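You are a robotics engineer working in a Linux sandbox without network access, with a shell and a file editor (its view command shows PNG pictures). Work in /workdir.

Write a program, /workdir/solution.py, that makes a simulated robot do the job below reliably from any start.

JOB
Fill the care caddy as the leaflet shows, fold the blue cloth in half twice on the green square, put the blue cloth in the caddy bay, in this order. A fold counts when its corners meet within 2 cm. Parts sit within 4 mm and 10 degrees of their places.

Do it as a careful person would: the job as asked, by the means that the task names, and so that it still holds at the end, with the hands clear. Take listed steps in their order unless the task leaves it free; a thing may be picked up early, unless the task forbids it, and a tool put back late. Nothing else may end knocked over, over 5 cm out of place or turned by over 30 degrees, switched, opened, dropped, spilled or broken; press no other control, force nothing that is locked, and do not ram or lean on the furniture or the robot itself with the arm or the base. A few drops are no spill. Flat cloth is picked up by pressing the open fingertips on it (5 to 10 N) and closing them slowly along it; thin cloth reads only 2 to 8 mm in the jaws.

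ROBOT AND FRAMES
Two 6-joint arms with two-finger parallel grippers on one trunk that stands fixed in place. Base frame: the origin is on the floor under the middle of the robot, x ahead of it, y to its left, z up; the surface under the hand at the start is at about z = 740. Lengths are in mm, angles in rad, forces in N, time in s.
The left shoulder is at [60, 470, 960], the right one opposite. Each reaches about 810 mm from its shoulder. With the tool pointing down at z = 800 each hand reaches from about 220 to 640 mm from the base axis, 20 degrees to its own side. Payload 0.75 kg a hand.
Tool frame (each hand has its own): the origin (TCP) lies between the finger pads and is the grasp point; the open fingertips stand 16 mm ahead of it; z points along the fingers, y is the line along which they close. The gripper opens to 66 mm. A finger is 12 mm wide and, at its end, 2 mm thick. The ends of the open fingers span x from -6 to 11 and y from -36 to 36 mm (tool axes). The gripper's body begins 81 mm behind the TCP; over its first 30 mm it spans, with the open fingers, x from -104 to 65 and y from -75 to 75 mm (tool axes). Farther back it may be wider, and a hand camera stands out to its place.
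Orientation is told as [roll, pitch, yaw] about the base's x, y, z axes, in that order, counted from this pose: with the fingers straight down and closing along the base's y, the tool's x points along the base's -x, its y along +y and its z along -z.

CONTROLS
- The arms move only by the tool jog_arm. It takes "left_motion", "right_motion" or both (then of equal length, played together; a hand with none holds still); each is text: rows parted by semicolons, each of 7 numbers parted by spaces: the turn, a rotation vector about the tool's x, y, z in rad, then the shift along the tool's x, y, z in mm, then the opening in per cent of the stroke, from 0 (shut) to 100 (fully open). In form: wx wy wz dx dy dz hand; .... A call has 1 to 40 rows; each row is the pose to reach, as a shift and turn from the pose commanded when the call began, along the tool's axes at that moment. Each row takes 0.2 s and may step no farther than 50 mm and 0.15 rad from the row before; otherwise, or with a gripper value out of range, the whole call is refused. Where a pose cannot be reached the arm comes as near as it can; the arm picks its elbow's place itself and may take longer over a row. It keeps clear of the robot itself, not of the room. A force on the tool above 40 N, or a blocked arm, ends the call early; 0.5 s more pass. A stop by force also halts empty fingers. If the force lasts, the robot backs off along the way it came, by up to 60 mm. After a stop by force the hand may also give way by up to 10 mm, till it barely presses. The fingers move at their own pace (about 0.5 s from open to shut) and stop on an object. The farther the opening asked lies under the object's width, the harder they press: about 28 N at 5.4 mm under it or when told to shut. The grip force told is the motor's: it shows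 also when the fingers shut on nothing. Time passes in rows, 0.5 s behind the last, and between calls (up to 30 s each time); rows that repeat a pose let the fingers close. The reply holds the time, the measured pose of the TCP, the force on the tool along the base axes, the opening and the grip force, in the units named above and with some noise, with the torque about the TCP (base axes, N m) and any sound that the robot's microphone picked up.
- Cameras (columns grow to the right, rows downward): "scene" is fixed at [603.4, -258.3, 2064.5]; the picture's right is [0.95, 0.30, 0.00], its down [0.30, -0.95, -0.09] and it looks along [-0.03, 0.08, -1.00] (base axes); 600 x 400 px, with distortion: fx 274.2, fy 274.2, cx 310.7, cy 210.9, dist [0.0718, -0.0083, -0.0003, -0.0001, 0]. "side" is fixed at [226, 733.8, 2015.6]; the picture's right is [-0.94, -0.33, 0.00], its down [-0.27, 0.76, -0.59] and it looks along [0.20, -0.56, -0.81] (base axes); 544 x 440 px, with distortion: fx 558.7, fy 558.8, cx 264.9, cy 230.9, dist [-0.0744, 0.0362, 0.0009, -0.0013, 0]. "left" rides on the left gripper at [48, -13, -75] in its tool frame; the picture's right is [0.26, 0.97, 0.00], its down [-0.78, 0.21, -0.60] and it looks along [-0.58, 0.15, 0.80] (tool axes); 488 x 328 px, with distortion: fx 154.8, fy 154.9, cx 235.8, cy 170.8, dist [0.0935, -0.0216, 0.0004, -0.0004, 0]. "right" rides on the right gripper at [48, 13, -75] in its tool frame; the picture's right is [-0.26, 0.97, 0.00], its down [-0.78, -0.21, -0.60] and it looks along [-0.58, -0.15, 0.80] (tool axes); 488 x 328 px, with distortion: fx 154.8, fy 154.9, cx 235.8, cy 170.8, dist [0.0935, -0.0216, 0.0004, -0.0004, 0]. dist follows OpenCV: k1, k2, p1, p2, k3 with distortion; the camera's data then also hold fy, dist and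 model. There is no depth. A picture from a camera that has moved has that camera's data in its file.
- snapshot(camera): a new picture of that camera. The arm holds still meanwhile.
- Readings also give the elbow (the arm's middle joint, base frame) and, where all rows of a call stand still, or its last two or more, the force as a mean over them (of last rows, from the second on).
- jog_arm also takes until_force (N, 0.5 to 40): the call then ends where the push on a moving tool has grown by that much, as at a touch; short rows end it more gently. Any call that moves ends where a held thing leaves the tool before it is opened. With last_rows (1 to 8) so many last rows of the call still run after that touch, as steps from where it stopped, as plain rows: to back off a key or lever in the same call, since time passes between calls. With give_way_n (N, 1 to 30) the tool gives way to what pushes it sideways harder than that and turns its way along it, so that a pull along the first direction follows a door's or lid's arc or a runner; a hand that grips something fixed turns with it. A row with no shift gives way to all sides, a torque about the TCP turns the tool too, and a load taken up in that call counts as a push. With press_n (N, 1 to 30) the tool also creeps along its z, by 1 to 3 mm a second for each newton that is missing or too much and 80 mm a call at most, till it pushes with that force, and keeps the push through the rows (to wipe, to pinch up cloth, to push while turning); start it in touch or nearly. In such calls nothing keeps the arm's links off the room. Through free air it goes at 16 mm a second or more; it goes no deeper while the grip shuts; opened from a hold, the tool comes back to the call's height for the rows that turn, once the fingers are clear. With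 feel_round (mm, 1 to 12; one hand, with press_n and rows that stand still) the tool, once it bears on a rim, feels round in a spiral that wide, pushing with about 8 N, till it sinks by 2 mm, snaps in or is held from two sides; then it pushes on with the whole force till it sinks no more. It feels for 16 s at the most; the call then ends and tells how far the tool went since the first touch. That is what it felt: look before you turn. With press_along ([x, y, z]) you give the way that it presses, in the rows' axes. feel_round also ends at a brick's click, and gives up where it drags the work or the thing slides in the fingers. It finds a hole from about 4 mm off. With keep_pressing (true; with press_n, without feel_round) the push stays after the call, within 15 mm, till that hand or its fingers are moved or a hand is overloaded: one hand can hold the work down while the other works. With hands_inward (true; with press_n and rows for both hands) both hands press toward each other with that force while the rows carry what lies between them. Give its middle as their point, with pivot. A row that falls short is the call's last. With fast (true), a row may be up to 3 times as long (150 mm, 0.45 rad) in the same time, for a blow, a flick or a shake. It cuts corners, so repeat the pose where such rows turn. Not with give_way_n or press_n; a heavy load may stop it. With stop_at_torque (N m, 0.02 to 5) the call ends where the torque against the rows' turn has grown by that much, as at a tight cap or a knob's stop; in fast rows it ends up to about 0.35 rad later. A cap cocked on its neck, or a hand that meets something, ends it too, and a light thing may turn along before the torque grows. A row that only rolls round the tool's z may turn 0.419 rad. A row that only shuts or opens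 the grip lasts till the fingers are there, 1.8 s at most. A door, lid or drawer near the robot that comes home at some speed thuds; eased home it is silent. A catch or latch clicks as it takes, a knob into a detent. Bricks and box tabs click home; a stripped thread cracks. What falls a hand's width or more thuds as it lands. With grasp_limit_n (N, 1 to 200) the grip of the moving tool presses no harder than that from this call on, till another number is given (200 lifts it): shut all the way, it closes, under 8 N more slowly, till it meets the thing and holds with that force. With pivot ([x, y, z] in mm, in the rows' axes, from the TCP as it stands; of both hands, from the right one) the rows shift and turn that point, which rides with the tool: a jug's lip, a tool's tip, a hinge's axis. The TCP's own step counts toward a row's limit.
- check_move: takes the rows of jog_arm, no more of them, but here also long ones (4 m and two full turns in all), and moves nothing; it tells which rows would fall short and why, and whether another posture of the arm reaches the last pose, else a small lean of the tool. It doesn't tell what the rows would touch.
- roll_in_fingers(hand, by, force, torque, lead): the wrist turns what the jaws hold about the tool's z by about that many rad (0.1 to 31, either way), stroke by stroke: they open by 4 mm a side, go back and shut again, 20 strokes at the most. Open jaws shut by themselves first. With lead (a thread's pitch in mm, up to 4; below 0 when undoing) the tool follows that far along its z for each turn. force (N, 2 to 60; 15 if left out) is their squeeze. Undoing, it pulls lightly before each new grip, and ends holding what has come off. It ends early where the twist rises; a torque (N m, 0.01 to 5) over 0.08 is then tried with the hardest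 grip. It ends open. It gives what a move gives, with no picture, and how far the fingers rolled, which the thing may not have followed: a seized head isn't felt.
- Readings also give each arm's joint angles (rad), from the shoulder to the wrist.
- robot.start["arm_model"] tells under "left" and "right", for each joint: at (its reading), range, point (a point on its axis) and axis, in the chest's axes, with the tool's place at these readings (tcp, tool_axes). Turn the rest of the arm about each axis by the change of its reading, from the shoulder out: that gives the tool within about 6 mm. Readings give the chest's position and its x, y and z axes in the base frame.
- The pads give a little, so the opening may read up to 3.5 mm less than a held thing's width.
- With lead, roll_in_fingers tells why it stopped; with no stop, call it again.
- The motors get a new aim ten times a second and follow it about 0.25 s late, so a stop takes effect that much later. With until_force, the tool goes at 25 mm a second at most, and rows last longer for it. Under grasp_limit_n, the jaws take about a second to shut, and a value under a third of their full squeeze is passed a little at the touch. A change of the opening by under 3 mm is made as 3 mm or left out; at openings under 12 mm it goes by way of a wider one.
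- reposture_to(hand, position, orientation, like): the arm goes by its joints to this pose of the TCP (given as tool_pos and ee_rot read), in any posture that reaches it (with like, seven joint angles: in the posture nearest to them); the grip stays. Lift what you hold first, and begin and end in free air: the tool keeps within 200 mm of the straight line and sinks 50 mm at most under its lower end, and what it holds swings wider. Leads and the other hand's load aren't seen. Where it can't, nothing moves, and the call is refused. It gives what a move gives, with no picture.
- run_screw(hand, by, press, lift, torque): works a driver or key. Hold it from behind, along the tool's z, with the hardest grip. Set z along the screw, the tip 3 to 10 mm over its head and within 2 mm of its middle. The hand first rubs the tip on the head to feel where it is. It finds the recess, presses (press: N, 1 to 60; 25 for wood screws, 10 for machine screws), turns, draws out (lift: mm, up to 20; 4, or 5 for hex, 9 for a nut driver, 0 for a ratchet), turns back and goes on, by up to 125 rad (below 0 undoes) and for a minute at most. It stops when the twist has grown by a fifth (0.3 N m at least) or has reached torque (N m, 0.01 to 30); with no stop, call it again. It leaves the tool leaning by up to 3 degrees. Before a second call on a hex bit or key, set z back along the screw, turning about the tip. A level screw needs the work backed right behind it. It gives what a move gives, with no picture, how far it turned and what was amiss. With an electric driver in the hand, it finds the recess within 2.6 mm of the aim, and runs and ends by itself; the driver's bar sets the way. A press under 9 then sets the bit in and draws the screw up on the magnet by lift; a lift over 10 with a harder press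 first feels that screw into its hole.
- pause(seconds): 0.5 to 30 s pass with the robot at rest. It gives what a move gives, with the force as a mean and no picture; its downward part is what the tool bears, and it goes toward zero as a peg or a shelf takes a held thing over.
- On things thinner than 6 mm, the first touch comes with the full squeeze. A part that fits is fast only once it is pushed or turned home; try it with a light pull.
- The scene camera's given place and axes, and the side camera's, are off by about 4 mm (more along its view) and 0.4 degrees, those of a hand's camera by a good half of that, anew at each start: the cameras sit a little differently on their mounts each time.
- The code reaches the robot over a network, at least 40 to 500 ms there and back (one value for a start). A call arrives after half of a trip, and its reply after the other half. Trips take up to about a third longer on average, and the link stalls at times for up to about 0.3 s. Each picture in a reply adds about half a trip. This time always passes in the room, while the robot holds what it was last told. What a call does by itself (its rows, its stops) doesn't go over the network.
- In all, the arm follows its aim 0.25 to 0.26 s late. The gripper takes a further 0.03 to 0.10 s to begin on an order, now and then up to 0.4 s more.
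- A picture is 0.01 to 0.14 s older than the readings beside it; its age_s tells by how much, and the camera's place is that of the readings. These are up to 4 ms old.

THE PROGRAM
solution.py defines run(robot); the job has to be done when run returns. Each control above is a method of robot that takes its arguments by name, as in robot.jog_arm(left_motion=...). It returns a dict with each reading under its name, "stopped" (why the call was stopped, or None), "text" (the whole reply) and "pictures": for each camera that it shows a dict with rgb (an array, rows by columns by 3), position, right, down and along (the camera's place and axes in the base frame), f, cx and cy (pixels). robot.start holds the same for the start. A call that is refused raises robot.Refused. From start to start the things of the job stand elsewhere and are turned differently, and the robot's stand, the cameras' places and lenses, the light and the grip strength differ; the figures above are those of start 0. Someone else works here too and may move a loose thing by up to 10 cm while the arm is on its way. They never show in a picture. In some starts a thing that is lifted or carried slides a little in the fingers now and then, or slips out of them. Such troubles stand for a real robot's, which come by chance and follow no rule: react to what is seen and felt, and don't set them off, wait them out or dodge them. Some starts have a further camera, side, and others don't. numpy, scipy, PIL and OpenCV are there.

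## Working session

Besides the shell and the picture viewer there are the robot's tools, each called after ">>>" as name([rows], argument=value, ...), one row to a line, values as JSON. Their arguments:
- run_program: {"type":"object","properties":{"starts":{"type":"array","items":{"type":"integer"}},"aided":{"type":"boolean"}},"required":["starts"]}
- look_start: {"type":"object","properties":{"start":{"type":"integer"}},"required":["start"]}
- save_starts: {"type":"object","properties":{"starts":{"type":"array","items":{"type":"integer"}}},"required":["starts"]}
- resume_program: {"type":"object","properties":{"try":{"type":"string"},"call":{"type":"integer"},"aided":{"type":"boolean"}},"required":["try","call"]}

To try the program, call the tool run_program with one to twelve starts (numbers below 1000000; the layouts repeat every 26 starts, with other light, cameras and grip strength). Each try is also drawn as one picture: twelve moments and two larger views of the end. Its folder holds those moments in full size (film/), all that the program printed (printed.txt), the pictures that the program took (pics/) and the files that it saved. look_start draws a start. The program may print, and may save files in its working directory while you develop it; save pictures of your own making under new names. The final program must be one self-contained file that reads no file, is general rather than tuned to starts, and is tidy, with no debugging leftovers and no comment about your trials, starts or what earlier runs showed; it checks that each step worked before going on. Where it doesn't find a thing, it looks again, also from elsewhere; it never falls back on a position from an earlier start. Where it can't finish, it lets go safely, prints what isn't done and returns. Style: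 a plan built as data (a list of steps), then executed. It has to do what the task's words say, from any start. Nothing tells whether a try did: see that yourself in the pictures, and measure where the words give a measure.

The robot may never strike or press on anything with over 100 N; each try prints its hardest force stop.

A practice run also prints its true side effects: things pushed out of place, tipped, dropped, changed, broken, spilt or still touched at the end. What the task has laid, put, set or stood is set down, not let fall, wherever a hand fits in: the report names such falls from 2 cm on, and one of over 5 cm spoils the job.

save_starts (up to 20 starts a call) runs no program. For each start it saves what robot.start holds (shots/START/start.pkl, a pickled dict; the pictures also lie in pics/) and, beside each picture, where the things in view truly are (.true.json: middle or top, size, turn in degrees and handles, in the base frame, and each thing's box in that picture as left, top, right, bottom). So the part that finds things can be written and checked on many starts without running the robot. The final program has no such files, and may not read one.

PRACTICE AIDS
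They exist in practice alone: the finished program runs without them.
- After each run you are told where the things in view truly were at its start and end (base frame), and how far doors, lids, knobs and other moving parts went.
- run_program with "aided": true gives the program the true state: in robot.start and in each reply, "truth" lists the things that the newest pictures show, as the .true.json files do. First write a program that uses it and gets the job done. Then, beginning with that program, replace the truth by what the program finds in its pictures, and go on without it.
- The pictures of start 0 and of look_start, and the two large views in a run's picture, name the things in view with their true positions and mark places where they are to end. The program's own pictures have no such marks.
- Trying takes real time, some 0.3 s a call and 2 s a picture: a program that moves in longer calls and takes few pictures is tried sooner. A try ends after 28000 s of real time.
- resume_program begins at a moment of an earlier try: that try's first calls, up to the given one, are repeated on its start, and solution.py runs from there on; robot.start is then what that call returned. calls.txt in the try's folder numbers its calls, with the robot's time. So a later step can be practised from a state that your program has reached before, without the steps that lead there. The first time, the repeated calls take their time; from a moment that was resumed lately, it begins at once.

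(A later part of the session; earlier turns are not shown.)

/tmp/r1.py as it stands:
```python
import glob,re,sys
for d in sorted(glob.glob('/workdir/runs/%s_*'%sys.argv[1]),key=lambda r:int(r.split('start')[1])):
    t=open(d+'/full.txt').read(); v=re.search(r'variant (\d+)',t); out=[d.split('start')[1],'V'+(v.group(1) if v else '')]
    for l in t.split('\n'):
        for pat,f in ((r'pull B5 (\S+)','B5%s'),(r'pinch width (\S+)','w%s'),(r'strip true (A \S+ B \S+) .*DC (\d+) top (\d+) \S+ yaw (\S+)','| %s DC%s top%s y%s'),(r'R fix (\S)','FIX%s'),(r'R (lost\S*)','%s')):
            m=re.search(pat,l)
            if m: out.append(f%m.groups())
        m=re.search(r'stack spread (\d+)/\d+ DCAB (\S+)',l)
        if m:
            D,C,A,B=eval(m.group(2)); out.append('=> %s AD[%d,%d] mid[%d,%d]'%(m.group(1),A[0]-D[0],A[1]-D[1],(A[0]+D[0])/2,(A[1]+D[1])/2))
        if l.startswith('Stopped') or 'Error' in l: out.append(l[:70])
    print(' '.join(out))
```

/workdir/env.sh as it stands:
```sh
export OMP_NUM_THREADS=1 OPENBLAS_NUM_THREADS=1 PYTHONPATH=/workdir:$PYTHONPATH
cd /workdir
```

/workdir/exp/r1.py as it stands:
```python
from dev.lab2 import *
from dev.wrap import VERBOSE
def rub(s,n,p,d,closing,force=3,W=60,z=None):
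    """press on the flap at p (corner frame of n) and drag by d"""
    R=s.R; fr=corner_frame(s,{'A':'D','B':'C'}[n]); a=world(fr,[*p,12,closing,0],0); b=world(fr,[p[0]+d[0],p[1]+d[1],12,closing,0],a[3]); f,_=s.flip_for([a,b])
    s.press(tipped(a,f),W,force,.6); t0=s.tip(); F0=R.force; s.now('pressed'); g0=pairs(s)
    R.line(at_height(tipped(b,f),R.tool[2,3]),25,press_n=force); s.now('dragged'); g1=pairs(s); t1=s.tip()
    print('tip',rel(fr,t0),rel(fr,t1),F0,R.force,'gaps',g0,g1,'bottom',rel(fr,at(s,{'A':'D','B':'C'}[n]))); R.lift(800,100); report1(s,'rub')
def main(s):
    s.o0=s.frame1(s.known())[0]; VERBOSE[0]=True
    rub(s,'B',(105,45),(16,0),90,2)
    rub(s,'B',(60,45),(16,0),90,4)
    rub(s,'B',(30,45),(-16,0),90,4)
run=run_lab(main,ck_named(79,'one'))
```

>>> run_program(starts=[1669,1671,1672,1688,1695,1697,1698,1714,1721,1723,1724,1740], aided=true)

```text
start 1669: the program ran to its end; ended at 386 s after 176 calls; force stops 0; side effects: none; picture: runs/132_start1669/film.png
truly, at the start (base frame, mm): grease tub middle [309.0, 216.0, 764.0], turned 100.0 degrees; oil bottle middle [394.0, -87.0, 785.0], turned 147.0 degrees; red nozzle brush middle [308.0, -86.0, 793.0], turned -75.0 degrees; yellow nozzle brush middle [391.0, -194.0, 793.0], turned -64.0 degrees; purple nozzle brush middle [361.0, 33.0, 793.0], turned -57.0 degrees; grease tub lid middle [294.0, 75.0, 746.0], turned 90.0 degrees; oil bottle cap middle [338.0, -228.0, 749.0], turned 133.0 degrees; blue cloth middle [576.0, -181.0, 741.0], its own corners [[425.0, -46.0, 751.0], [438.0, -324.0, 741.0], [721.0, -313.0, 741.0], [704.0, -33.0, 743.0]], 100% lying open; green square top [577.0, -565.0, 740.0], turned 90.0 degrees; caddy bay top [512.0, 50.0, 744.0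], turned 90.0 degrees; care caddy middle [512.0, 105.0, 750.0], turned -90.0 degrees
truly, at the end (base frame, mm): grease tub middle [309.0, 216.0, 764.0], turned 100.0 degrees; oil bottle middle [449.0, -66.0, 756.0], turned 114.0 degrees; red nozzle brush middle [313.0, -51.0, 793.0], turned -25.0 degrees; yellow nozzle brush middle [455.0, -112.0, 750.0], turned -50.0 degrees; purple nozzle brush middle [361.0, 33.0, 793.0], turned -57.0 degrees; grease tub lid middle [294.0, 75.0, 746.0], turned 90.0 degrees; oil bottle cap middle [395.0, -76.0, 749.0], turned -160.0 degrees; blue cloth middle [542.0, 17.0, 752.0], its own corners [[483.0, -52.0, 770.0], [474.0, -40.0, 752.0], [492.0, -40.0, 761.0], [497.0, -54.0, 774.0]], 25% lying open; green square top [577.0, -565.0, 740.0], turned 90.0 degrees; caddy bay top [512.0, 50.0, 744.0], turned 90.0 degrees; care caddy middle [512.0, 105.0, 750.0], turned -90.0 degrees
truly, parts that move: white spares box right front ear turns from 90 (shut) to 0 (open) degrees: -0 at the start, -0 to -0 on the way, -0 at the end

start 1671: the program ran to its end; ended at 217 s after 91 calls; force stops 0; side effects: none; picture: runs/132_start1671/film.png
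truly, at the start (base frame, mm): grease tub middle [356.0, 228.0, 764.0], turned 39.0 degrees; oil bottle middle [407.0, 60.0, 785.0], turned 23.0 degrees; red nozzle brush middle [392.0, -102.0, 793.0], turned -92.0 degrees; yellow nozzle brush middle [427.0, -226.0, 793.0], turned -94.0 degrees; purple nozzle brush middle [388.0, -36.0, 793.0], turned -79.0 degrees; grease tub lid middle [385.0, 130.0, 746.0], turned -162.0 degrees; oil bottle cap middle [409.0, -152.0, 749.0], turned 113.0 degrees; blue cloth middle [618.0, -195.0, 741.0], its own corners [[468.0, -53.0, 741.0], [476.0, -334.0, 741.0], [759.0, -332.0, 741.0], [752.0, -51.0, 743.0]], 100% lying open; green square top [627.0, -565.0, 740.0], turned 90.0 degrees; caddy bay top [562.0, 50.0, 744.0], turned 90.0 degrees; care caddy middle [562.0, 105.0, 750.0], turned -90.0 degrees
truly, at the end (base frame, mm): grease tub middle [356.0, 228.0, 764.0], turned 39.0 degrees; oil bottle middle [407.0, 60.0, 785.0], turned 23.0 degrees; red nozzle brush middle [392.0, -102.0, 793.0], turned -92.0 degrees; yellow nozzle brush middle [427.0, -226.0, 793.0], turned -94.0 degrees; purple nozzle brush middle [388.0, -36.0, 793.0], turned -79.0 degrees; grease tub lid middle [385.0, 130.0, 746.0], turned -162.0 degrees; oil bottle cap middle [409.0, -152.0, 749.0], turned 113.0 degrees; blue cloth middle [412.0, -480.0, 743.0], its own corners [[337.0, -338.0, 741.0], [346.0, -618.0, 741.0], [354.0, -623.0, 742.0], [345.0, -344.0, 743.0]], 54% lying open; green square top [627.0, -565.0, 740.0], turned 90.0 degrees; caddy bay top [562.0, 50.0, 744.0], turned 90.0 degrees; seal tin middle [522.0, 667.0, 750.0], turned -78.0 degrees; fuse carton middle [612.0, 663.0, 750.0], turned -96.0 degrees; folded orange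 t-shirt middle [548.0, -1029.0, 749.0], turned -91.0 degrees; folded orange t-shirt middle [531.0, -1034.0, 769.0], turned -89.0 degrees
truly, parts that move: white spares box right front ear turns from 90 (shut) to 0 (open) degrees: -0 at the start, -0 to -0 on the way, -0 at the end

start 1672: the program ran to its end; ended at 200 s after 82 calls; force stops 0; side effects: none; picture: runs/132_start1672/film.png
truly, at the start (base frame, mm): grease tub middle [379.0, 282.0, 764.0], turned 115.0 degrees; oil bottle middle [372.0, -158.0, 785.0], turned 141.0 degrees; red nozzle brush middle [346.0, 0.0, 793.0], turned -84.0 degrees; yellow nozzle brush middle [412.0, -78.0, 793.0], turned -108.0 degrees; purple nozzle brush middle [459.0, -55.0, 793.0], turned -61.0 degrees; grease tub lid middle [375.0, 120.0, 746.0], turned 73.0 degrees; oil bottle cap middle [383.0, 200.0, 749.0], turned 123.0 degrees; blue cloth middle [621.0, -150.0, 741.0], its own corners [[481.0, 1.0, 741.0], [470.0, -280.0, 741.0], [753.0, -296.0, 741.0], [764.0, -15.0, 743.0]], 100% lying open; green square top [627.0, -515.0, 740.0], turned 90.0 degrees; caddy bay top [562.0, 100.0, 744.0], turned 90.0 degrees; care caddy middle [562.0, 155.0, 750.0], turned -90.0 degrees
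truly, at the end (base frame, mm): grease tub middle [379.0, 282.0, 764.0], turned 115.0 degrees; oil bottle middle [372.0, -158.0, 785.0], turned 141.0 degrees; red nozzle brush middle [346.0, 0.0, 793.0], turned -84.0 degrees; yellow nozzle brush middle [412.0, -78.0, 793.0], turned -108.0 degrees; purple nozzle brush middle [459.0, -55.0, 793.0], turned -61.0 degrees; grease tub lid middle [375.0, 120.0, 746.0], turned 73.0 degrees; oil bottle cap middle [383.0, 200.0, 749.0], turned 123.0 degrees; blue cloth middle [423.0, -472.0, 743.0], its own corners [[348.0, -327.0, 741.0], [354.0, -608.0, 741.0], [369.0, -616.0, 742.0], [354.0, -339.0, 743.0]], 53% lying open; green square top [627.0, -515.0, 740.0], turned 90.0 degrees; caddy bay top [562.0, 100.0, 744.0], turned 90.0 degrees; seal tin middle [522.0, 717.0, 750.0], turned -78.0 degrees; folded orange t-shirt middle [548.0, -979.0, 749.0], turned -91.0 degrees; folded orange t-shirt middle [531.0, -984.0, 769.0], turned -89.0 degrees; care caddy middle [562.0, 155.0, 750.0], turned -90.0 degrees; fuse carton middle [612.0, 713.0, 750.0], turned -96.0 degrees

start 1688: the program ran to its end; ended at 424 s after 175 calls; force stops 0; side effects: none; picture: runs/132_start1688/film.png
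truly, at the start (base frame, mm): grease tub middle [373.0, 199.0, 764.0], turned 75.0 degrees; oil bottle middle [365.0, 24.0, 785.0], turned -178.0 degrees; red nozzle brush middle [331.0, -69.0, 793.0], turned -57.0 degrees; yellow nozzle brush middle [345.0, -159.0, 793.0], turned -97.0 degrees; purple nozzle brush middle [284.0, -88.0, 793.0], turned -58.0 degrees; grease tub lid middle [318.0, 100.0, 746.0], turned 104.0 degrees; oil bottle cap middle [329.0, -208.0, 749.0], turned 140.0 degrees; blue cloth middle [506.0, -219.0, 741.0], its own corners [[357.0, -76.0, 741.0], [363.0, -357.0, 741.0], [646.0, -356.0, 741.0], [641.0, -76.0, 743.0]], 100% lying open; green square top [577.0, -565.0, 740.0], turned 90.0 degrees; caddy bay top [512.0, 50.0, 744.0], turned 90.0 degrees; care caddy middle [512.0, 105.0, 750.0], turned -90.0 degrees; caddy leaflet middle [747.0, 32.0, 873.0], turned -91.0 degrees
truly, at the end (base frame, mm): grease tub middle [373.0, 199.0, 764.0], turned 75.0 degrees; oil bottle middle [365.0, 24.0, 785.0], turned -178.0 degrees; red nozzle brush middle [334.0, -2.0, 750.0], turned 10.0 degrees; yellow nozzle brush middle [333.0, -81.0, 750.0], turned 56.0 degrees; purple nozzle brush middle [284.0, -88.0, 793.0], turned -58.0 degrees; grease tub lid middle [318.0, 100.0, 746.0], turned 104.0 degrees; oil bottle cap middle [360.0, -131.0, 749.0], turned 120.0 degrees; blue cloth middle [539.0, 18.0, 751.0], its own corners [[482.0, -49.0, 766.0], [463.0, -38.0, 745.0], [494.0, -40.0, 746.0], [481.0, -40.0, 749.0]], 26% lying open; green square top [577.0, -565.0, 740.0], turned 90.0 degrees; caddy bay top [512.0, 50.0, 744.0], turned 90.0 degrees; care caddy middle [512.0, 105.0, 750.0], turned -90.0 degrees; caddy leaflet middle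 [747.0, 32.0, 873.0], turned -91.0 degrees
truly, parts that move: white spares box right front ear turns from 90 (shut) to 0 (open) degrees: -0 at the start, -0 to -0 on the way, -0 at the end

start 1695: the program ran to its end; ended at 225 s after 84 calls; force stops 0; side effects: none; picture: runs/132_start1695/film.png
truly, at the start (base frame, mm): grease tub middle [310.0, 216.0, 764.0], turned 100.0 degrees; oil bottle middle [394.0, -87.0, 785.0], turned 147.0 degrees; red nozzle brush middle [308.0, -87.0, 793.0], turned -75.0 degrees; yellow nozzle brush middle [391.0, -194.0, 793.0], turned -64.0 degrees; purple nozzle brush middle [361.0, 33.0, 793.0], turned -57.0 degrees; grease tub lid middle [294.0, 75.0, 746.0], turned 90.0 degrees; oil bottle cap middle [338.0, -228.0, 749.0], turned 133.0 degrees; blue cloth middle [576.0, -182.0, 741.0], its own corners [[425.0, -46.0, 751.0], [438.0, -324.0, 741.0], [720.0, -314.0, 741.0], [704.0, -33.0, 743.0]], 100% lying open; green square top [577.0, -565.0, 740.0], turned 90.0 degrees; caddy bay top [512.0, 50.0, 744.0], turned 90.0 degrees; care caddy middle [512.0, 105.0, 750.0], turned -90.0 degrees
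truly, at the end (base frame, mm): grease tub middle [310.0, 216.0, 764.0], turned 100.0 degrees; oil bottle middle [394.0, -87.0, 785.0], turned 147.0 degrees; red nozzle brush middle [308.0, -87.0, 793.0], turned -75.0 degrees; yellow nozzle brush middle [391.0, -194.0, 793.0], turned -64.0 degrees; purple nozzle brush middle [361.0, 33.0, 793.0], turned -57.0 degrees; grease tub lid middle [294.0, 75.0, 746.0], turned 90.0 degrees; oil bottle cap middle [338.0, -228.0, 749.0], turned 133.0 degrees; blue cloth middle [416.0, -457.0, 743.0], its own corners [[344.0, -311.0, 741.0], [346.0, -592.0, 741.0], [360.0, -600.0, 742.0], [350.0, -322.0, 743.0]], 54% lying open; green square top [577.0, -565.0, 740.0], turned 90.0 degrees; caddy bay top [512.0, 50.0, 744.0], turned 90.0 degrees; seal tin middle [472.0, 667.0, 750.0], turned -78.0 degrees; fuse carton middle [562.0, 663.0, 750.0], turned -96.0 degrees; folded orange t-shirt middle [498.0, -1029.0, 749.0], turned -91.0 degrees; filter cartridge middle [652.0, 668.0, 750.0], turned -90.0 degrees; care caddy middle [512.0, 105.0, 750.0], turned -90.0 degrees; folded orange t-shirt middle [481.0, -1034.0, 769.0], turned -89.0 degrees
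truly, parts that move: white spares box right front ear turns from 90 (shut) to 0 (open) degrees: -0 at the start, -0 to -0 on the way, -0 at the end

start 1697: the program ran to its end; ended at 404 s after 183 calls; force stops 0; side effects: none; picture: runs/132_start1697/film.png
truly, at the start (base frame, mm): grease tub middle [356.0, 228.0, 764.0], turned 39.0 degrees; oil bottle middle [407.0, 60.0, 785.0], turned 23.0 degrees; red nozzle brush middle [392.0, -102.0, 793.0], turned -92.0 degrees; yellow nozzle brush middle [427.0, -226.0, 793.0], turned -94.0 degrees; purple nozzle brush middle [388.0, -36.0, 793.0], turned -79.0 degrees; grease tub lid middle [385.0, 130.0, 746.0], turned -162.0 degrees; oil bottle cap middle [409.0, -152.0, 749.0], turned 113.0 degrees; blue cloth middle [618.0, -195.0, 741.0], its own corners [[468.0, -53.0, 741.0], [476.0, -334.0, 741.0], [759.0, -332.0, 741.0], [752.0, -51.0, 743.0]], 100% lying open; green square top [627.0, -565.0, 740.0], turned 90.0 degrees; caddy bay top [562.0, 50.0, 744.0], turned 90.0 degrees; care caddy middle [562.0, 105.0, 750.0], turned -90.0 degrees
truly, at the end (base frame, mm): grease tub middle [356.0, 228.0, 764.0], turned 39.0 degrees; oil bottle middle [407.0, 60.0, 785.0], turned 23.0 degrees; red nozzle brush middle [444.0, 2.0, 750.0], turned 9.0 degrees; yellow nozzle brush middle [535.0, -56.0, 750.0], turned 93.0 degrees; purple nozzle brush middle [387.0, -35.0, 793.0], turned -79.0 degrees; grease tub lid middle [385.0, 130.0, 746.0], turned -162.0 degrees; oil bottle cap middle [472.0, -58.0, 749.0], turned -180.0 degrees; blue cloth middle [586.0, 21.0, 751.0], its own corners [[535.0, -39.0, 770.0], [519.0, -40.0, 745.0], [530.0, -40.0, 757.0], [529.0, -35.0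, 771.0]], 26% lying open; green square top [627.0, -565.0, 740.0], turned 90.0 degrees; caddy bay top [562.0, 50.0, 744.0], turned 90.0 degrees; care caddy middle [562.0, 105.0, 750.0], turned -90.0 degrees
truly, parts that move: white spares box right front ear turns from 90 (shut) to 0 (open) degrees: -0 at the start, -0 to -0 on the way, -0 at the end

start 1698: the program ran to its end; ended at 224 s after 80 calls; force stops 0; side effects: none; picture: runs/132_start1698/film.png
truly, at the start (base frame, mm): grease tub middle [379.0, 282.0, 764.0], turned 115.0 degrees; oil bottle middle [372.0, -158.0, 785.0], turned 141.0 degrees; red nozzle brush middle [346.0, 0.0, 793.0], turned -84.0 degrees; yellow nozzle brush middle [412.0, -78.0, 793.0], turned -108.0 degrees; purple nozzle brush middle [459.0, -55.0, 793.0], turned -61.0 degrees; grease tub lid middle [375.0, 120.0, 746.0], turned 73.0 degrees; oil bottle cap middle [383.0, 200.0, 749.0], turned 123.0 degrees; blue cloth middle [621.0, -150.0, 741.0], its own corners [[481.0, 1.0, 741.0], [470.0, -280.0, 741.0], [753.0, -296.0, 741.0], [764.0, -15.0, 743.0]], 100% lying open; green square top [627.0, -515.0, 740.0], turned 90.0 degrees; caddy bay top [562.0, 100.0, 744.0], turned 90.0 degrees; care caddy middle [562.0, 155.0, 750.0], turned -90.0 degrees
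truly, at the end (base frame, mm): grease tub middle [379.0, 282.0, 764.0], turned 115.0 degrees; oil bottle middle [372.0, -158.0, 785.0], turned 141.0 degrees; red nozzle brush middle [346.0, 0.0, 793.0], turned -84.0 degrees; yellow nozzle brush middle [412.0, -78.0, 793.0], turned -108.0 degrees; purple nozzle brush middle [459.0, -55.0, 793.0], turned -61.0 degrees; grease tub lid middle [375.0, 120.0, 746.0], turned 73.0 degrees; oil bottle cap middle [383.0, 200.0, 749.0], turned 123.0 degrees; blue cloth middle [420.0, -491.0, 744.0], its own corners [[360.0, -341.0, 741.0], [350.0, -621.0, 741.0], [350.0, -630.0, 742.0], [369.0, -353.0, 743.0]], 55% lying open; green square top [627.0, -515.0, 740.0], turned 90.0 degrees; caddy bay top [562.0, 100.0, 744.0], turned 90.0 degrees; folded orange t-shirt middle [548.0, -979.0, 749.0], turned -91.0 degrees; seal tin middle [522.0, 717.0, 750.0], turned -78.0 degrees; folded orange t-shirt middle [531.0, -984.0, 769.0], turned -89.0 degrees; care caddy middle [562.0, 155.0, 750.0], turned -90.0 degrees

start 1714: the program ran to its end; ended at 202 s after 79 calls; force stops 0; side effects: none; picture: runs/132_start1714/film.png
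truly, at the start (base frame, mm): grease tub middle [373.0, 199.0, 764.0], turned 75.0 degrees; oil bottle middle [365.0, 24.0, 785.0], turned -178.0 degrees; red nozzle brush middle [331.0, -69.0, 793.0], turned -57.0 degrees; yellow nozzle brush middle [345.0, -159.0, 793.0], turned -97.0 degrees; purple nozzle brush middle [284.0, -88.0, 793.0], turned -58.0 degrees; grease tub lid middle [318.0, 100.0, 746.0], turned 104.0 degrees; oil bottle cap middle [329.0, -208.0, 749.0], turned 140.0 degrees; blue cloth middle [506.0, -219.0, 741.0], its own corners [[357.0, -76.0, 741.0], [363.0, -357.0, 741.0], [646.0, -356.0, 741.0], [641.0, -76.0, 743.0]], 100% lying open; green square top [577.0, -565.0, 740.0], turned 90.0 degrees; caddy bay top [512.0, 50.0, 744.0], turned 90.0 degrees; care caddy middle [512.0, 105.0, 750.0], turned -90.0 degrees; caddy leaflet middle [747.0, 32.0, 873.0], turned -91.0 degrees
truly, at the end (base frame, mm): grease tub middle [373.0, 199.0, 764.0], turned 75.0 degrees; oil bottle middle [365.0, 24.0, 785.0], turned -178.0 degrees; red nozzle brush middle [331.0, -69.0, 793.0], turned -57.0 degrees; yellow nozzle brush middle [345.0, -159.0, 793.0], turned -97.0 degrees; purple nozzle brush middle [284.0, -88.0, 793.0], turned -58.0 degrees; grease tub lid middle [318.0, 100.0, 746.0], turned 104.0 degrees; oil bottle cap middle [329.0, -205.0, 749.0], turned 98.0 degrees; blue cloth middle [401.0, -460.0, 743.0], its own corners [[330.0, -317.0, 741.0], [341.0, -599.0, 741.0], [339.0, -599.0, 742.0], [332.0, -324.0, 743.0]], 53% lying open; green square top [577.0, -565.0, 740.0], turned 90.0 degrees; caddy bay top [512.0, 50.0, 744.0], turned 90.0 degrees; fuse carton middle [562.0, 663.0, 750.0], turned -96.0 degrees; folded orange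 t-shirt middle [498.0, -1029.0, 749.0], turned -91.0 degrees; filter cartridge middle [652.0, 668.0, 750.0], turned -90.0 degrees; folded orange t-shirt middle [481.0, -1034.0, 769.0], turned -89.0 degrees; care caddy middle [512.0, 105.0, 750.0], turned -90.0 degrees
truly, parts that move: white spares box right front ear turns from 90 (shut) to 0 (open) degrees: -0 at the start, -0 to -0 on the way, -0 at the end

start 1721: the program ran to its end; ended at 399 s after 189 calls; force stops 0; side effects: none; picture: runs/132_start1721/film.png
truly, at the start (base frame, mm): grease tub middle [310.0, 216.0, 764.0], turned 100.0 degrees; oil bottle middle [394.0, -87.0, 785.0], turned 147.0 degrees; red nozzle brush middle [308.0, -87.0, 793.0], turned -75.0 degrees; yellow nozzle brush middle [391.0, -194.0, 793.0], turned -64.0 degrees; purple nozzle brush middle [361.0, 33.0, 793.0], turned -57.0 degrees; grease tub lid middle [294.0, 75.0, 746.0], turned 90.0 degrees; oil bottle cap middle [338.0, -228.0, 749.0], turned 133.0 degrees; blue cloth middle [576.0, -182.0, 741.0], its own corners [[425.0, -46.0, 751.0], [438.0, -324.0, 741.0], [720.0, -314.0, 741.0], [704.0, -33.0, 743.0]], 100% lying open; green square top [577.0, -565.0, 740.0], turned 90.0 degrees; caddy bay top [512.0, 50.0, 744.0], turned 90.0 degrees; care caddy middle [512.0, 105.0, 750.0], turned -90.0 degrees
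truly, at the end (base frame, mm): grease tub middle [310.0, 216.0, 764.0], turned 100.0 degrees; oil bottle middle [481.0, -66.0, 756.0], turned 82.0 degrees; red nozzle brush middle [308.0, -87.0, 793.0], turned -75.0 degrees; yellow nozzle brush middle [537.0, -196.0, 750.0], turned 107.0 degrees; purple nozzle brush middle [361.0, 33.0, 793.0], turned -57.0 degrees; grease tub lid middle [294.0, 75.0, 746.0], turned 90.0 degrees; oil bottle cap middle [403.0, -36.0, 749.0], turned 80.0 degrees; blue cloth middle [542.0, 14.0, 755.0], its own corners [[472.0, -39.0, 754.0], [484.0, -40.0, 745.0], [487.0, -41.0, 762.0], [488.0, -48.0, 779.0]], 24% lying open; green square top [577.0, -565.0, 740.0], turned 90.0 degrees; caddy bay top [512.0, 50.0, 744.0], turned 90.0 degrees; care caddy middle [512.0, 105.0, 750.0], turned -90.0 degrees
truly, parts that move: white spares box right front ear turns from 90 (shut) to 0 (open) degrees: -0 at the start, -0 to -0 on the way, -0 at the end

start 1723: the program ran to its end; ended at 399 s after 187 calls; force stops 0; side effects: none; picture: runs/132_start1723/film.png
truly, at the start (base frame, mm): grease tub middle [356.0, 228.0, 764.0], turned 39.0 degrees; oil bottle middle [407.0, 60.0, 785.0], turned 23.0 degrees; red nozzle brush middle [392.0, -102.0, 793.0], turned -92.0 degrees; yellow nozzle brush middle [427.0, -226.0, 793.0], turned -94.0 degrees; purple nozzle brush middle [388.0, -36.0, 793.0], turned -79.0 degrees; grease tub lid middle [385.0, 130.0, 746.0], turned -162.0 degrees; oil bottle cap middle [409.0, -152.0, 749.0], turned 113.0 degrees; blue cloth middle [618.0, -195.0, 741.0], its own corners [[468.0, -53.0, 741.0], [476.0, -334.0, 741.0], [759.0, -332.0, 741.0], [752.0, -51.0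, 743.0]], 100% lying open; green square top [627.0, -565.0, 740.0], turned 90.0 degrees; caddy bay top [562.0, 50.0, 744.0], turned 90.0 degrees; care caddy middle [562.0, 105.0, 750.0], turned -90.0 degrees
truly, at the end (base frame, mm): grease tub middle [356.0, 228.0, 764.0], turned 39.0 degrees; oil bottle middle [407.0, 60.0, 785.0], turned 23.0 degrees; red nozzle brush middle [451.0, 71.0, 750.0], turned -8.0 degrees; yellow nozzle brush middle [484.0, -99.0, 750.0], turned -27.0 degrees; purple nozzle brush middle [388.0, -36.0, 793.0], turned -79.0 degrees; grease tub lid middle [385.0, 130.0, 746.0], turned -162.0 degrees; oil bottle cap middle [485.0, -58.0, 749.0], turned -116.0 degrees; blue cloth middle [585.0, 20.0, 751.0], its own corners [[515.0, -40.0, 764.0], [521.0, -40.0, 745.0], [523.0, -40.0, 748.0], [519.0, -40.0, 749.0]], 26% lying open; green square top [627.0, -565.0, 740.0], turned 90.0 degrees; caddy bay top [562.0, 50.0, 744.0], turned 90.0 degrees; care caddy middle [562.0, 105.0, 750.0], turned -90.0 degrees
truly, parts that move: white spares box right front ear turns from 90 (shut) to 0 (open) degrees: -0 at the start, -0 to -0 on the way, -0 at the end

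start 1724: the program ran to its end; ended at 408 s after 181 calls; force stops 0; side effects: none; picture: runs/132_start1724/film.png
truly, at the start (base frame, mm): grease tub middle [379.0, 282.0, 764.0], turned 115.0 degrees; oil bottle middle [372.0, -158.0, 785.0], turned 141.0 degrees; red nozzle brush middle [346.0, 0.0, 793.0], turned -84.0 degrees; yellow nozzle brush middle [412.0, -78.0, 793.0], turned -108.0 degrees; purple nozzle brush middle [459.0, -55.0, 793.0], turned -61.0 degrees; grease tub lid middle [375.0, 120.0, 746.0], turned 73.0 degrees; oil bottle cap middle [383.0, 200.0, 749.0], turned 123.0 degrees; blue cloth middle [621.0, -150.0, 741.0], its own corners [[481.0, 1.0, 741.0], [470.0, -280.0, 741.0], [753.0, -296.0, 741.0], [764.0, -15.0, 743.0]], 100% lying open; green square top [627.0, -515.0, 740.0], turned 90.0 degrees; caddy bay top [562.0, 100.0, 744.0], turned 90.0 degrees; care caddy middle [562.0, 155.0, 750.0], turned -90.0 degrees
truly, at the end (base frame, mm): grease tub middle [379.0, 282.0, 764.0], turned 115.0 degrees; oil bottle middle [356.0, -115.0, 785.0], turned -150.0 degrees; red nozzle brush middle [346.0, 0.0, 793.0], turned -84.0 degrees; yellow nozzle brush middle [457.0, 69.0, 750.0], turned 0.0 degrees; purple nozzle brush middle [553.0, -10.0, 750.0], turned -95.0 degrees; grease tub lid middle [375.0, 120.0, 746.0], turned 73.0 degrees; oil bottle cap middle [383.0, 200.0, 749.0], turned 123.0 degrees; blue cloth middle [590.0, 68.0, 752.0], its own corners [[521.0, 4.0, 764.0], [524.0, 10.0, 745.0], [541.0, 9.0, 761.0], [546.0, 6.0, 773.0]], 25% lying open; green square top [627.0, -515.0, 740.0], turned 90.0 degrees; caddy bay top [562.0, 100.0, 744.0], turned 90.0 degrees; care caddy middle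 [562.0, 155.0, 750.0], turned -90.0 degrees; caddy leaflet middle [875.0, 64.0, 873.0], turned -94.0 degrees
truly, parts that move: white spares box right front ear turns from 90 (shut) to 0 (open) degrees: -0 at the start, -0 to -0 on the way, -0 at the end

start 1740: the program ran to its end; ended at 199 s after 81 calls; force stops 0; side effects: none; picture: runs/132_start1740/film.png
truly, at the start (base frame, mm): grease tub middle [373.0, 199.0, 764.0], turned 75.0 degrees; oil bottle middle [365.0, 24.0, 785.0], turned -178.0 degrees; red nozzle brush middle [331.0, -69.0, 793.0], turned -57.0 degrees; yellow nozzle brush middle [345.0, -159.0, 793.0], turned -97.0 degrees; purple nozzle brush middle [284.0, -88.0, 793.0], turned -58.0 degrees; grease tub lid middle [318.0, 100.0, 746.0], turned 104.0 degrees; oil bottle cap middle [329.0, -208.0, 749.0], turned 140.0 degrees; blue cloth middle [506.0, -219.0, 741.0], its own corners [[357.0, -76.0, 741.0], [363.0, -357.0, 741.0], [646.0, -356.0, 741.0], [641.0, -76.0, 743.0]], 100% lying open; green square top [577.0, -565.0, 740.0], turned 90.0 degrees; caddy bay top [512.0, 50.0, 744.0], turned 90.0 degrees; care caddy middle [512.0, 105.0, 750.0], turned -90.0 degrees; caddy leaflet middle [747.0, 32.0, 873.0], turned -91.0 degrees
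truly, at the end (base frame, mm): grease tub middle [373.0, 199.0, 764.0], turned 75.0 degrees; oil bottle middle [365.0, 24.0, 785.0], turned -178.0 degrees; red nozzle brush middle [331.0, -69.0, 793.0], turned -57.0 degrees; yellow nozzle brush middle [345.0, -159.0, 793.0], turned -97.0 degrees; purple nozzle brush middle [284.0, -88.0, 793.0], turned -58.0 degrees; grease tub lid middle [318.0, 100.0, 746.0], turned 104.0 degrees; oil bottle cap middle [329.0, -205.0, 749.0], turned 98.0 degrees; blue cloth middle [402.0, -460.0, 743.0], its own corners [[333.0, -315.0, 741.0], [340.0, -596.0, 741.0], [339.0, -603.0, 742.0], [330.0, -323.0, 741.0]], 55% lying open; green square top [577.0, -565.0, 740.0], turned 90.0 degrees; caddy bay top [512.0, 50.0, 744.0], turned 90.0 degrees; seal tin middle [472.0, 668.0, 750.0], turned -78.0 degrees; fuse carton middle [562.0, 663.0, 750.0], turned -96.0 degrees; white spares box right front ear middle [479.0, 771.0, 741.0], turned to -0.0 degrees (shut 90.0, open 0.0); filter cartridge middle [652.0, 668.0, 750.0], turned -90.0 degrees; folded orange t-shirt middle [498.0, -1029.0, 749.0], turned -91.0 degrees; folded orange t-shirt middle [481.0, -1034.0, 769.0], turned -89.0 degrees
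truly, parts that move: white spares box right front ear turns from 90 (shut) to 0 (open) degrees: -0 at the start, -0 to -0 on the way, -0 at the end
```

```bash
cd /workdir && . ./env.sh; python /tmp/r1.py 132 | cut -c1-110; for s in 1669 1688 1697 1721 1723 1724; do echo == $s; grep -E "R (walls|stack)" runs/132_start$s/full.txt | grep -B1 walls | grep -v "^--" | awk '/stack/{printf "%s ",$4} /walls/{print $3,$5}'; done; for r in 129 131 132; do for f in runs/${r}_*/full.txt; do echo $(grep -m1 "R depth" $f | cut -c5-) $(grep -m1 "R strip" $f | cut -c11-45) $(grep "r track" $f | head -4| grep -o "gap \S*"); done; done | sort
```

```text
1669 V w2.0 | A [18,4] B [13,-3] DC282 top19 y7 w3.2 => 16 AD[7,-10] mid[-5,-7] w4.5 => 16 AD[6,-8] mid[-11,-8
1671 V w1.9 | A [8,6] B [8,-5] DC280 top18 y2
1672 V w2.2 | A [6,12] B [15,-8] DC281 top17 y1
1688 V w1.8 | A [11,13] B [24,-10] DC281 top20 y3 w2.8 => 27 AD[-2,0] mid[1,-2] w5.2 => 27 AD[-2,-4] mid[1,-2]
1695 V w2.0 | A [6,11] B [14,-8] DC281 top17 y0
1697 V w1.8 | A [16,6] B [-1,-1] DC282 top39 y-0 w3.9 => 12 AD[-5,4] mid[5,9] w6.4 => 9 AD[4,-4] mid[-2,4] => 
1698 V w2.0 | A [9,12] B [0,-9] DC280 top28 y-2
1714 V w2.0 | A [2,7] B [-2,0] DC282 top19 y2
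1721 V w1.8 | A [22,5] B [-11,1] DC280 top39 y-1 w3.5 => 16 AD[1,-8] mid[-9,-4] w6.6 => 22 AD[20,-6] mid[-12,1
1723 V w1.9 | A [25,8] B [-1,3] DC282 top29 y0 w2.4 => 19 AD[-7,-4] mid[-12,-8] w3.8 => 14 AD[8,-6] mid[-10,-7
1724 V w2.2 | A [11,7] B [10,-3] DC281 top16 y1 w2.5 => 14 AD[8,-2] mid[2,-7] w7.0 => 24 AD[20,-6] mid[-8,-3] 
1740 V w2.0 | A [-3,8] B [-1,-7] DC281 top19 y1
== 1669
18/19 [[12,18],[14,25],[20,9],[30,21]] [1,-3]
17/19 [[2,0],[2,3],[16,0],[19,0]] [1,-3]
25/33 [[44,-8],[40,0],[65,-1],[54,0]] [1,-3]
24/35 [[55,-12],[48,0],[68,-14],[62,0]] [1,-3]
27/35 [[61,-12],[52,0],[75,-14],[70,0]] [1,-3]
== 1688
27/27 [[21,12],[8,18],[19,10],[33,9]] [-4,-3]
24/24 [[9,0],[0,0],[12,0],[24,0]] [-4,-3]
24/24 [[43,-1],[32,0],[44,0],[56,0]] [-4,-3]
29/29 [[53,-7],[38,2],[54,0],[67,0]] [-4,-3]
31/31 [[60,-9],[41,2],[59,0],[72,0]] [-4,-3]
== 1697
10/18 [[15,23],[12,13],[17,18],[18,15]] [0,-3]
11/21 [[8,7],[11,0],[14,0],[16,0]] [0,-3]
12/27 [[40,10],[33,0],[43,6],[41,0]] [0,-3]
15/28 [[56,2],[41,0],[50,7],[51,0]] [0,-3]
16/30 [[63,1],[47,0],[57,5],[58,0]] [0,-3]
== 1721
28/29 [[9,39],[33,25],[24,16],[31,25]] [1,-3]
27/30 [[0,17],[21,0],[7,-3],[18,0]] [1,-3]
20/31 [[30,9],[48,0],[43,-5],[46,0]] [1,-3]
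21/32 [[38,6],[54,0],[54,-7],[54,0]] [1,-3]
18/35 [[50,1],[62,0],[66,-8],[65,-1]] [1,-3]
== 1723
14/14 [[15,16],[28,17],[21,8],[29,17]] [0,-1]
13/23 [[-1,3],[11,0],[5,0],[12,0]] [0,-1]
11/21 [[34,3],[43,0],[39,0],[45,0]] [0,-1]
11/20 [[36,3],[44,1],[40,0],[47,0]] [0,-1]
8/20 [[43,0],[49,0],[47,0],[51,0]] [0,-1]
== 1724
25/26 [[5,20],[13,19],[23,15],[30,17]] [1,-3]
20/21 [[0,1],[4,1],[19,0],[20,0]] [1,-3]
28/32 [[38,-1],[44,0],[66,0],[59,0]] [1,-3]
27/35 [[45,-3],[49,0],[72,-1],[65,0]] [1,-3]
25/36 [[49,-6],[52,0],[74,-4],[69,-1]] [1,-3]

depth 131 true A [-12,11] B [-9,-9] seen [-12 gap [111,100] gap [40,47] gap [20,28] gap [16,17]
depth 131 true A [23,2] B [-13,6] seen [20,7] gap [117,94] gap [47,41] gap [26,22] gap [24,7]
depth 132 true A [-15,15] B [-6,-8] seen [-12 gap [113,102] gap [42,48] gap [19,27] gap [19,15]
depth 132 true A [-2,7] B [-1,-7] seen [-1,7] gap [115,100] gap [40,46] gap [21,25] gap [20,14]
depth 132 true A [-7,9] B [-9,-7] seen [-6,9] gap [115,101] gap [45,48] gap [24,26] gap [21,14]
depth 132 true A [2,8] B [-4,-6] seen [2,10] gap [107,107] gap [36,51] gap [17,31] gap [17,18]
depth 132 true A [22,5] B [-11,1] seen [21,4] gap [118,95] gap [46,46] gap [25,23] gap [25,10]
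depth 132 true A [25,8] B [-1,3] seen [19,14] gap [116,96] gap [43,44] gap [24,25] gap [23,13]
depth 134 true A [-3,8] B [-1,-7] seen [-2,9] gap [110,101] gap [39,46] gap [19,25] gap [16,13]
depth 134 true A [-49,49] B [-8,-31] seen [-7 gap [87,105] gap [11,74] gap [-13,56] gap [-15,44]
depth 134 true A [9,12] B [0,-9] seen [6,14] gap [109,104] gap [33,52] gap [13,31] gap [14,19]
depth 135 true A [16,6] B [-1,-1] seen [16,8] gap [114,97] gap [38,43] gap [20,23] gap [21,10]
depth 136 true A [3,7] B [0,-3] seen [1,8] [2 gap [115,99] gap [39,48] gap [15,27] gap [18,15]
depth 140 true A [2,7] B [-2,0] seen [1,7] [1 gap [112,97] gap [29,44] gap [12,25] gap [12,12]
depth 140 true A [4,12] B [2,-4] seen [3,14] gap [108,107] gap [26,54] gap [7,35] gap [7,22]
depth 141 true A [11,10] B [8,-2] seen [12,26 gap [118,91] gap [33,50] gap [13,26] gap [9,13]
depth 142 true A [3,9] B [5,-4] seen [4,10] [ gap [106,108] gap [25,56] gap [8,34] gap [13,18]
depth 143 true A [10,6] B [9,-4] seen [9,8] [ gap [112,108] gap [28,56] gap [11,33] gap [20,18]
depth 143 true A [14,-1] B [0,4] seen [13,0] gap [116,96] gap [35,48] gap [15,26] gap [28,10]
depth 144 true A [-4,17] B [16,-13] seen [-7, gap [114,105] gap [32,50] gap [12,28] gap [-6,22]
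depth 144 true A [8,6] B [8,-5] seen [7,8] [1 gap [113,101] gap [32,50] gap [17,29] gap [21,14]
depth 145 true A [20,9] B [19,-1] seen [17,6] gap [115,112] gap [35,61] gap [28,35] gap [31,21]
depth 146 true A [-1,14] B [21,-14] seen [0,1 gap [109,110] gap [27,57] gap [5,37] gap [2,24]
depth 146 true A [11,7] B [10,-3] seen [12,6] gap [108,110] gap [27,56] gap [12,36] gap [19,21]
depth 146 true A [6,12] B [15,-8] seen [6,9] gap [108,111] gap [26,55] gap [11,35] gap [15,21]
depth 147 true A [6,11] B [14,-8] seen [5,11] gap [111,106] gap [32,52] gap [15,32] gap [18,20]
depth 149 true A [18,4] B [13,-3] seen [14,5] gap [115,103] gap [34,54] gap [29,26] gap [31,14]
depth 149 true A [19,3] B [8,6] seen [19,2] [ gap [110,104] gap [31,54] gap [11,32] gap [25,18]
depth 149 true A [20,7] B [19,-5] seen [20,8] gap [112,111] gap [35,58] gap [28,33] gap [30,20]
depth 149 true A [3,15] B [22,-13] seen [3,15 gap [106,109] gap [25,55] gap [8,34] gap [9,19]
depth 150 true A [21,5] B [13,2] seen [20,6] gap [109,113] gap [28,57] gap [16,35] gap [28,16]
depth 152 true A [11,13] B [24,-10] seen [12, gap [108,111] gap [26,57] gap [14,37] gap [16,20]
```

```bash
cd /workdir && . ./env.sh; ls -t exp | head -60 | tr '\n' ' '; echo; grep -l "crease_depth" exp/*.py dev/*.py | tr '\n' ' '; echo; for f in $(grep -l "crease_depth" exp/*.py | tail -8); do echo "=== $f"; grep -n -i "depth\|^V\|^PATH\|variant" $f | cut -c1-220 | head -12; done
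```

```text
q3.py q2.py q1.py c10.py c9.py k2.py c8.py k1.py c7.py c6.py c5.py c4.py c3.py c2.py c1.py all.py b5.py b4.py b3.py t2.py t1.py r2.py r1.py b2.py b1.py m1.py fast1.py two1.py hand4.py hand3.py hand2.py hand1.py bag1.py hang2.py hang1.py fold9.py fold8.py fold7.py fold6.py fold5.py fold4.py fold3.py fold2.py fold1.py fill1.py feel.py survey1.py cloth17.py cloth16.py cloth15.py cloth14.py cloth12.py cloth13.py cloth11.py cloth10.py cloth9.py cloth8.py cloth7.py cloth6.py cloth5.py 
exp/c10.py exp/c9.py 
=== exp/c10.py
8:        T=true_cloth(b); d=crease_depth(picture, cloth.frame(LEFT)); print('  R pull B5',js([*T.gap(1),T.upper[1,2]-TABLE])+'%s%.0f'%(tag,d)); return d
14:    hold.carry(frame, across); picture = hold.arm.look(); first=frame; frame = track(picture); depth=first_depth=note('d',picture); k=0
15:    while depth<137 and k<3 and true_cloth(b).gap(1)[1]<-6:
16:        k+=1; hold.carry(first,[(112+k,88-2*k,152+2.5*k,210,0)]); picture = hold.arm.look(); depth=note('m',picture)
17:    carry_down(hold, frame, np.array(DESCENT) + [np.clip(CLOTH / 2 - depth, 0, 10), 0, 0, 0, 0], track)
=== exp/c9.py
8:        T=true_cloth(b); d=crease_depth(picture, cloth.frame(LEFT)); print('  R pull B5',js(T.gap(1))+'%s%.0f'%(tag,d)); return d
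9:    v=start_number()//26%3; print('  R variant',v)
16:    hold.carry(frame, across[4:]); picture = hold.arm.look(); frame = track(picture); depth=note('d',picture); dy=0
17:    if depth<137:
20:        hold.carry(frame,[(75,70,125,213,0)]); picture = hold.arm.look(); frame = track(picture); depth=note('then',picture)
21:    carry_down(hold, frame, np.array(DESCENT) + [np.clip(CLOTH / 2 - depth, 0, 10), dy, 0, 0, 0], track)
```

```bash
cd /workdir && . ./env.sh; for f in c1 c2 c3 c4 c5 c6 c7 c8 c9 k1 k2; do echo "=== $f"; grep -v "^from\|^run=" exp/$f.py | cut -c1-210 | head -24; done | head -170
```

```text
=== c1
STARTS=[1,5,7,8,18,24,27,31,33,34,44,50]
def main(robot):
    CHECKPOINT=lib.CHECKPOINT; b=Bench(robot); b.calibrate(); CHECKPOINT(b,'calibrated')
    if start_number()%52>=26: print('  R N2'); FIRST_FOLD.stances[1:4]=[(-30,168,84,165,0),(-8,102,122,190,0),(-4,20,24,220,0)]
    fold_once(b); CHECKPOINT(b,'tidy')
    if max(norm(b.cloth.gap(0)),norm(b.cloth.gap(1)))>30: return
    fold_again(b); peek(b,b.cloth.frame(RIGHT)); CHECKPOINT(b,'two')
=== c2
def main(robot):
    CHECKPOINT=lib.CHECKPOINT; b=Bench(robot); b.calibrate()
    n2=start_number()%52>=26
    st=list(FIRST_FOLD.stances)
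    if n2: print('  R N2'); st[1:4]=[(-30,168,84,165,0),(-8,102,122,190,0),(-4,20,24,220,0)]
    spread_on_square(b); arm=b.right; cloth=b.cloth
    T0=true_cloth(b); back=inverse(T0.frame(LEFT)); print('  R open',js(apply(back,np.vstack([T0.lower,T0.upper]))[:,:2]))
    def show(tag):
        T=true_cloth(b); P=apply(back,np.vstack([T.lower,T.upper]))
        print('  R',tag,'D',js(P[0,:2]),'C',js(P[1,:2]-[0,281]),'A',js(P[2]-P[0]),'B',js((P[3]-P[1])*[1,-1,1]),'top %.0f'%(robot.truth['blue cloth']['top_z']-TABLE))
    def track(picture):
        frame=cloth.frame(LEFT); tip=outermost(picture,frame)
        if tip is not None:
            cloth.lower[1]+=0.7*frame[:3,1]*((tip-frame[:3,3])@frame[:3,1]); cloth.lower[0]=tip
        else: print('  R no tip')
    stroke=FIRST_FOLD; corner=cloth.upper[LEFT]
    stances=stroke.placed(corner,cloth.frame(LEFT)); flipped=better_flip(arm,stances); closing=stances[0][3]; opening=44
    hover(b,arm,stroke.pinch_pose(corner,closing,flipped),opening)
    seen,share=fit_corner(pose(corner,cloth.frame(LEFT)[:3,:3]*[-1,1,1]),[arm.look()],70,4); corner=seen[:3,3]
    bear_down(arm,stroke.pinch_pose(corner,closing,flipped),PINCH_FORCE)
    shares,pressed=np.arange(1,11)/10,arm.command
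    arm.jog([arm.backward(shifted(pressed,level(closing)*0.575*opening*min(s+0.1,1))) for s in shares],opening*(1-shares),press_n=PINCH_FORCE)
    last=[np.r_[apply(arm.tool,TIP),stances[0][3:]]]
    def go(tag,*ss,tr=False):
=== c3
N2=[(-30,168,84,165,0),(-8,102,122,190,0),(-4,20,24,220,0)]
def release1(arm):
    start=arm.tool; out=-flat(start[:3,2]) if start[2,2]>-0.97 else np.zeros(3)
    arm.jog([arm.backward(shifted(arm.command,out*s)) for s in (4,8,11)],[10,20,28])
    arm.line(shifted(arm.tool,-60*arm.tool[:3,2]),80)
def main(robot):
    CHECKPOINT=lib.CHECKPOINT; b=Bench(robot); b.calibrate(); CHECKPOINT(b,'calibrated')
    v=start_number()//26%4; r=start_number()%26 in (1,7,18); print('  R variant',v,'release',r)
    if r: lib.release=release1
    st=FIRST_FOLD.stances; FIRST_FOLD.looks=(5,6,8,9)
    if v: st[1:4]=N2
    if v==2: st[5:8]=[(40,75,115,210,0),(8,45,65,220,0),(10,26,22,222,10)]
    if v==3: st[5:]=[(35,42,80,220,0),(20,30,42,222,8),(17,21,14,225,25)]; FIRST_FOLD.looks=(5,6,7,8)
    fold_once(b); CHECKPOINT(b,'tidy')
    if max(norm(b.cloth.gap(0)),norm(b.cloth.gap(1)))>30: return
    fold_again(b); peek(b,b.cloth.frame(RIGHT)); CHECKPOINT(b,'two')
=== c4
LIFTS=[(118,132,160,210,0),(112,122,148,210,0)]
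def main(robot):
    CHECKPOINT=lib.CHECKPOINT; b=Bench(robot); b.calibrate(); CHECKPOINT(b,'calibrated')
    v=start_number()//26%len(LIFTS); print('  R variant',v)
    FIRST_FOLD.stances[4]=LIFTS[v]
    lib.even_up=lambda b: True
    fold_once(b)
=== c5
TAIL=[(112,88,152,210,0),(30,50,100,217,0),(12,30,45,222,8),(14,20,14,225,25)]
VARIANTS=[([(137,140,50,155,0),(-5,125,55,165,0),(-6,66,125,195,0),(-6,20,30,220,0)]+TAIL,(5,6,7,8)),
([(137,140,50,155,0),(-5,125,55,165,0),(-4,64,124,195,0),(8,34,58,218,5),(14,20,14,225,25)],(3,4,5)),
([(137,145,50,155,0),(-14,136,60,165,0),(-6,85,120,190,0),(-4,20,24,220,0)]+TAIL,(5,6,7,8))]
def main(robot):
    CHECKPOINT=lib.CHECKPOINT; b=Bench(robot); b.calibrate(); CHECKPOINT(b,'calibrated')
    v=start_number()//26%len(VARIANTS); print('  R variant',v)
    FIRST_FOLD.stances[:],FIRST_FOLD.looks=VARIANTS[v]
    lib.even_up=lambda b: True
    fold_once(b)
=== c6
TAIL=[(112,88,152,210,0),(30,50,100,217,0),(12,30,45,222,8),(14,20,14,225,25)]
VARIANTS=[[(137,140,50,155,0),(-5,125,55,165,0),(-6,66,125,195,0),(-6,20,30,220,0)]+TAIL,
[(137,140,50,155,0),(-5,125,55,165,0),(-3,68,112,195,0),(2,20,28,220,0)]+TAIL,
[(137,145,50,155,0),(-10,132,58,165,0),(-4,80,108,190,0),(2,20,24,220,0)]+TAIL]
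def main(robot):
    CHECKPOINT=lib.CHECKPOINT; b=Bench(robot); b.calibrate(); CHECKPOINT(b,'calibrated')
    v=start_number()//26%len(VARIANTS); print('  R variant',v)
    FIRST_FOLD.stances[:]=VARIANTS[v]
    lib.even_up=lambda b: lib.keep_on_square(b) or True
    fold_once(b); CHECKPOINT(b,'tidy')
    fold_again(b); CHECKPOINT(b,'two')
=== c7
def main(robot):
    CHECKPOINT=lib.CHECKPOINT; b=Bench(robot); b.calibrate(); CHECKPOINT(b,'calibrated')
    print('  R variant',0)
    b.survey(b.parts['tub']); uncover(b,folding_place(b))
    lib.even_up=lambda b: lib.keep_on_square(b) or True
    fold_once(b); CHECKPOINT(b,'tidy')
    fold_again(b); CHECKPOINT(b,'two')
=== c8
def short(b,picture):
    scene=b.robot.snapshot(camera='scene')['pictures']['scene']; pickle.dump(scene,open('scene_%d.pkl'%S['shots'][-1][0],'wb'))
    T=true_cloth(b); g=T.gap(1); print('  R pull B5',js(g),'call',S['shots'][-1][0])
    return g[0]>19
def main(robot):
    CHECKPOINT=lib.CHECKPOINT; b=Bench(robot); b.calibrate(); CHECKPOINT(b,'calibrated')
    v=start_number()//26%3; print('  R variant',v)
    for pull,h in zip(PULLS,[(96,108,120,132),(84,98,112,126),(72,90,108,126)][v]): pull[0]=(-4,80,h,190,0)
    lib.falls_short=short
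    lib.even_up=lambda b: lib.keep_on_square(b) or True
    fold_once(b); CHECKPOINT(b,'tidy')
    fold_again(b); CHECKPOINT(b,'two')
=== c9
def lay(b):
    def far_corner(picture):
        guess = pose(cloth.upper[LEFT], frame[:3, :3] * [-1, 1, 1])
        seen, share = fit_corner(guess, [picture], 70, 4)
        return seen[:3, 3] if share > 0.4 else outermost(picture, guess)
    def note(tag,picture):
        T=true_cloth(b); d=crease_depth(picture, cloth.frame(LEFT)); print('  R pull B5',js(T.gap(1))+'%s%.0f'%(tag,d)); return d
    v=start_number()//26%3; print('  R variant',v)
    cloth, frame = b.cloth, b.cloth.frame(LEFT); CURRENT[0]=b
    hold = pinch(b, FIRST_FOLD, cloth.upper[LEFT], frame, far_corner)
    if not hold: return False
    track = follower(cloth, LEFT)
    across=list(ACROSS_CLOTH); across[2]=(-4,80,120,190,0)
    hold.carry(frame, across[:4]); note('pre',hold.arm.look())
    hold.carry(frame, across[4:]); picture = hold.arm.look(); frame = track(picture); depth=note('d',picture); dy=0
    if depth<137:
        hold.carry(frame,[[(125,80,165,210,0),(150,95,175,210,0),(105,62,158,210,0)][v]]); dy=-6*(v==2)
        picture = hold.arm.look(); frame = track(picture); note('more',picture)
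        hold.carry(frame,[(75,70,125,213,0)]); picture = hold.arm.look(); frame = track(picture); depth=note('then',picture)
    carry_down(hold, frame, np.array(DESCENT) + [np.clip(CLOTH / 2 - depth, 0, 10), dy, 0, 0, 0], track)
    return True
def main(robot):
    CHECKPOINT=lib.CHECKPOINT; b=Bench(robot); b.calibrate(); CHECKPOINT(b,'calibrated')
    lib.lay_flap=lay
=== k1
import re
RUN={1099:118,1073:117,1022:117,1193:119,1185:119,1116:118,1191:119,1189:119}
def state(b,tag):
    b.right.look(); T=true_cloth(b); t=b.robot.truth['blue cloth']
    print('  R',tag,'A',js(T.gap(0)),'B',js(T.gap(1)),'D',js(T.lower[0,:2]),'C',js(T.lower[1,:2]),'top',t['top_z']-TABLE)
def iron(b,y,depth):
    arm=b.right; F=b.cloth.frame(RIGHT); closing=bearing(F[:3,1])
    st=[np.r_[apply(F,[depth+dx,y,z]),closing,0] for dx,z in ((-6,28),(-2,18),(7,10),(10,2))]
    fl=better_flip(arm,st); way=way_through(st,fl)
    hover(b,arm,way(0),STROKE,20); arm.line(way(0),80); arm.settle(way(0),TIP,(1.5,1),3)
    print('  R start',js(apply(inverse(F),apply(arm.tool,TIP))))
    arm.trace(way,30)
    print('  R end',js(apply(inverse(F),apply(arm.tool,TIP))),arm.force)
    state(b,'down')
    arm.set_opening(STROKE,3,press_n=3)
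    print('  R pressed',js(apply(inverse(F),apply(arm.tool,TIP))),arm.force)
    state(b,'pressed')
    arm.lift(TABLE+70,80); state(b,'up')
def main(robot):
    s=start_number(); b=restore(robot,RUN[s],'one')
    depths=eval(re.search(r'strip true .* top \d+ (\S+)',open(f'/workdir/runs/{RUN[s]}_start{s}/full.txt').read()).group(1))
    state(b,'first')
    for y in (140,55,225): iron(b,y,np.median(depths))
    see_strip(b)
=== k2
def main(robot):
    b=restore(robot,122,'tidy')
    if start_number()==1282: SECOND_FOLD.tipping=0
    fold_again(b); lib.CHECKPOINT(b,'two')
```

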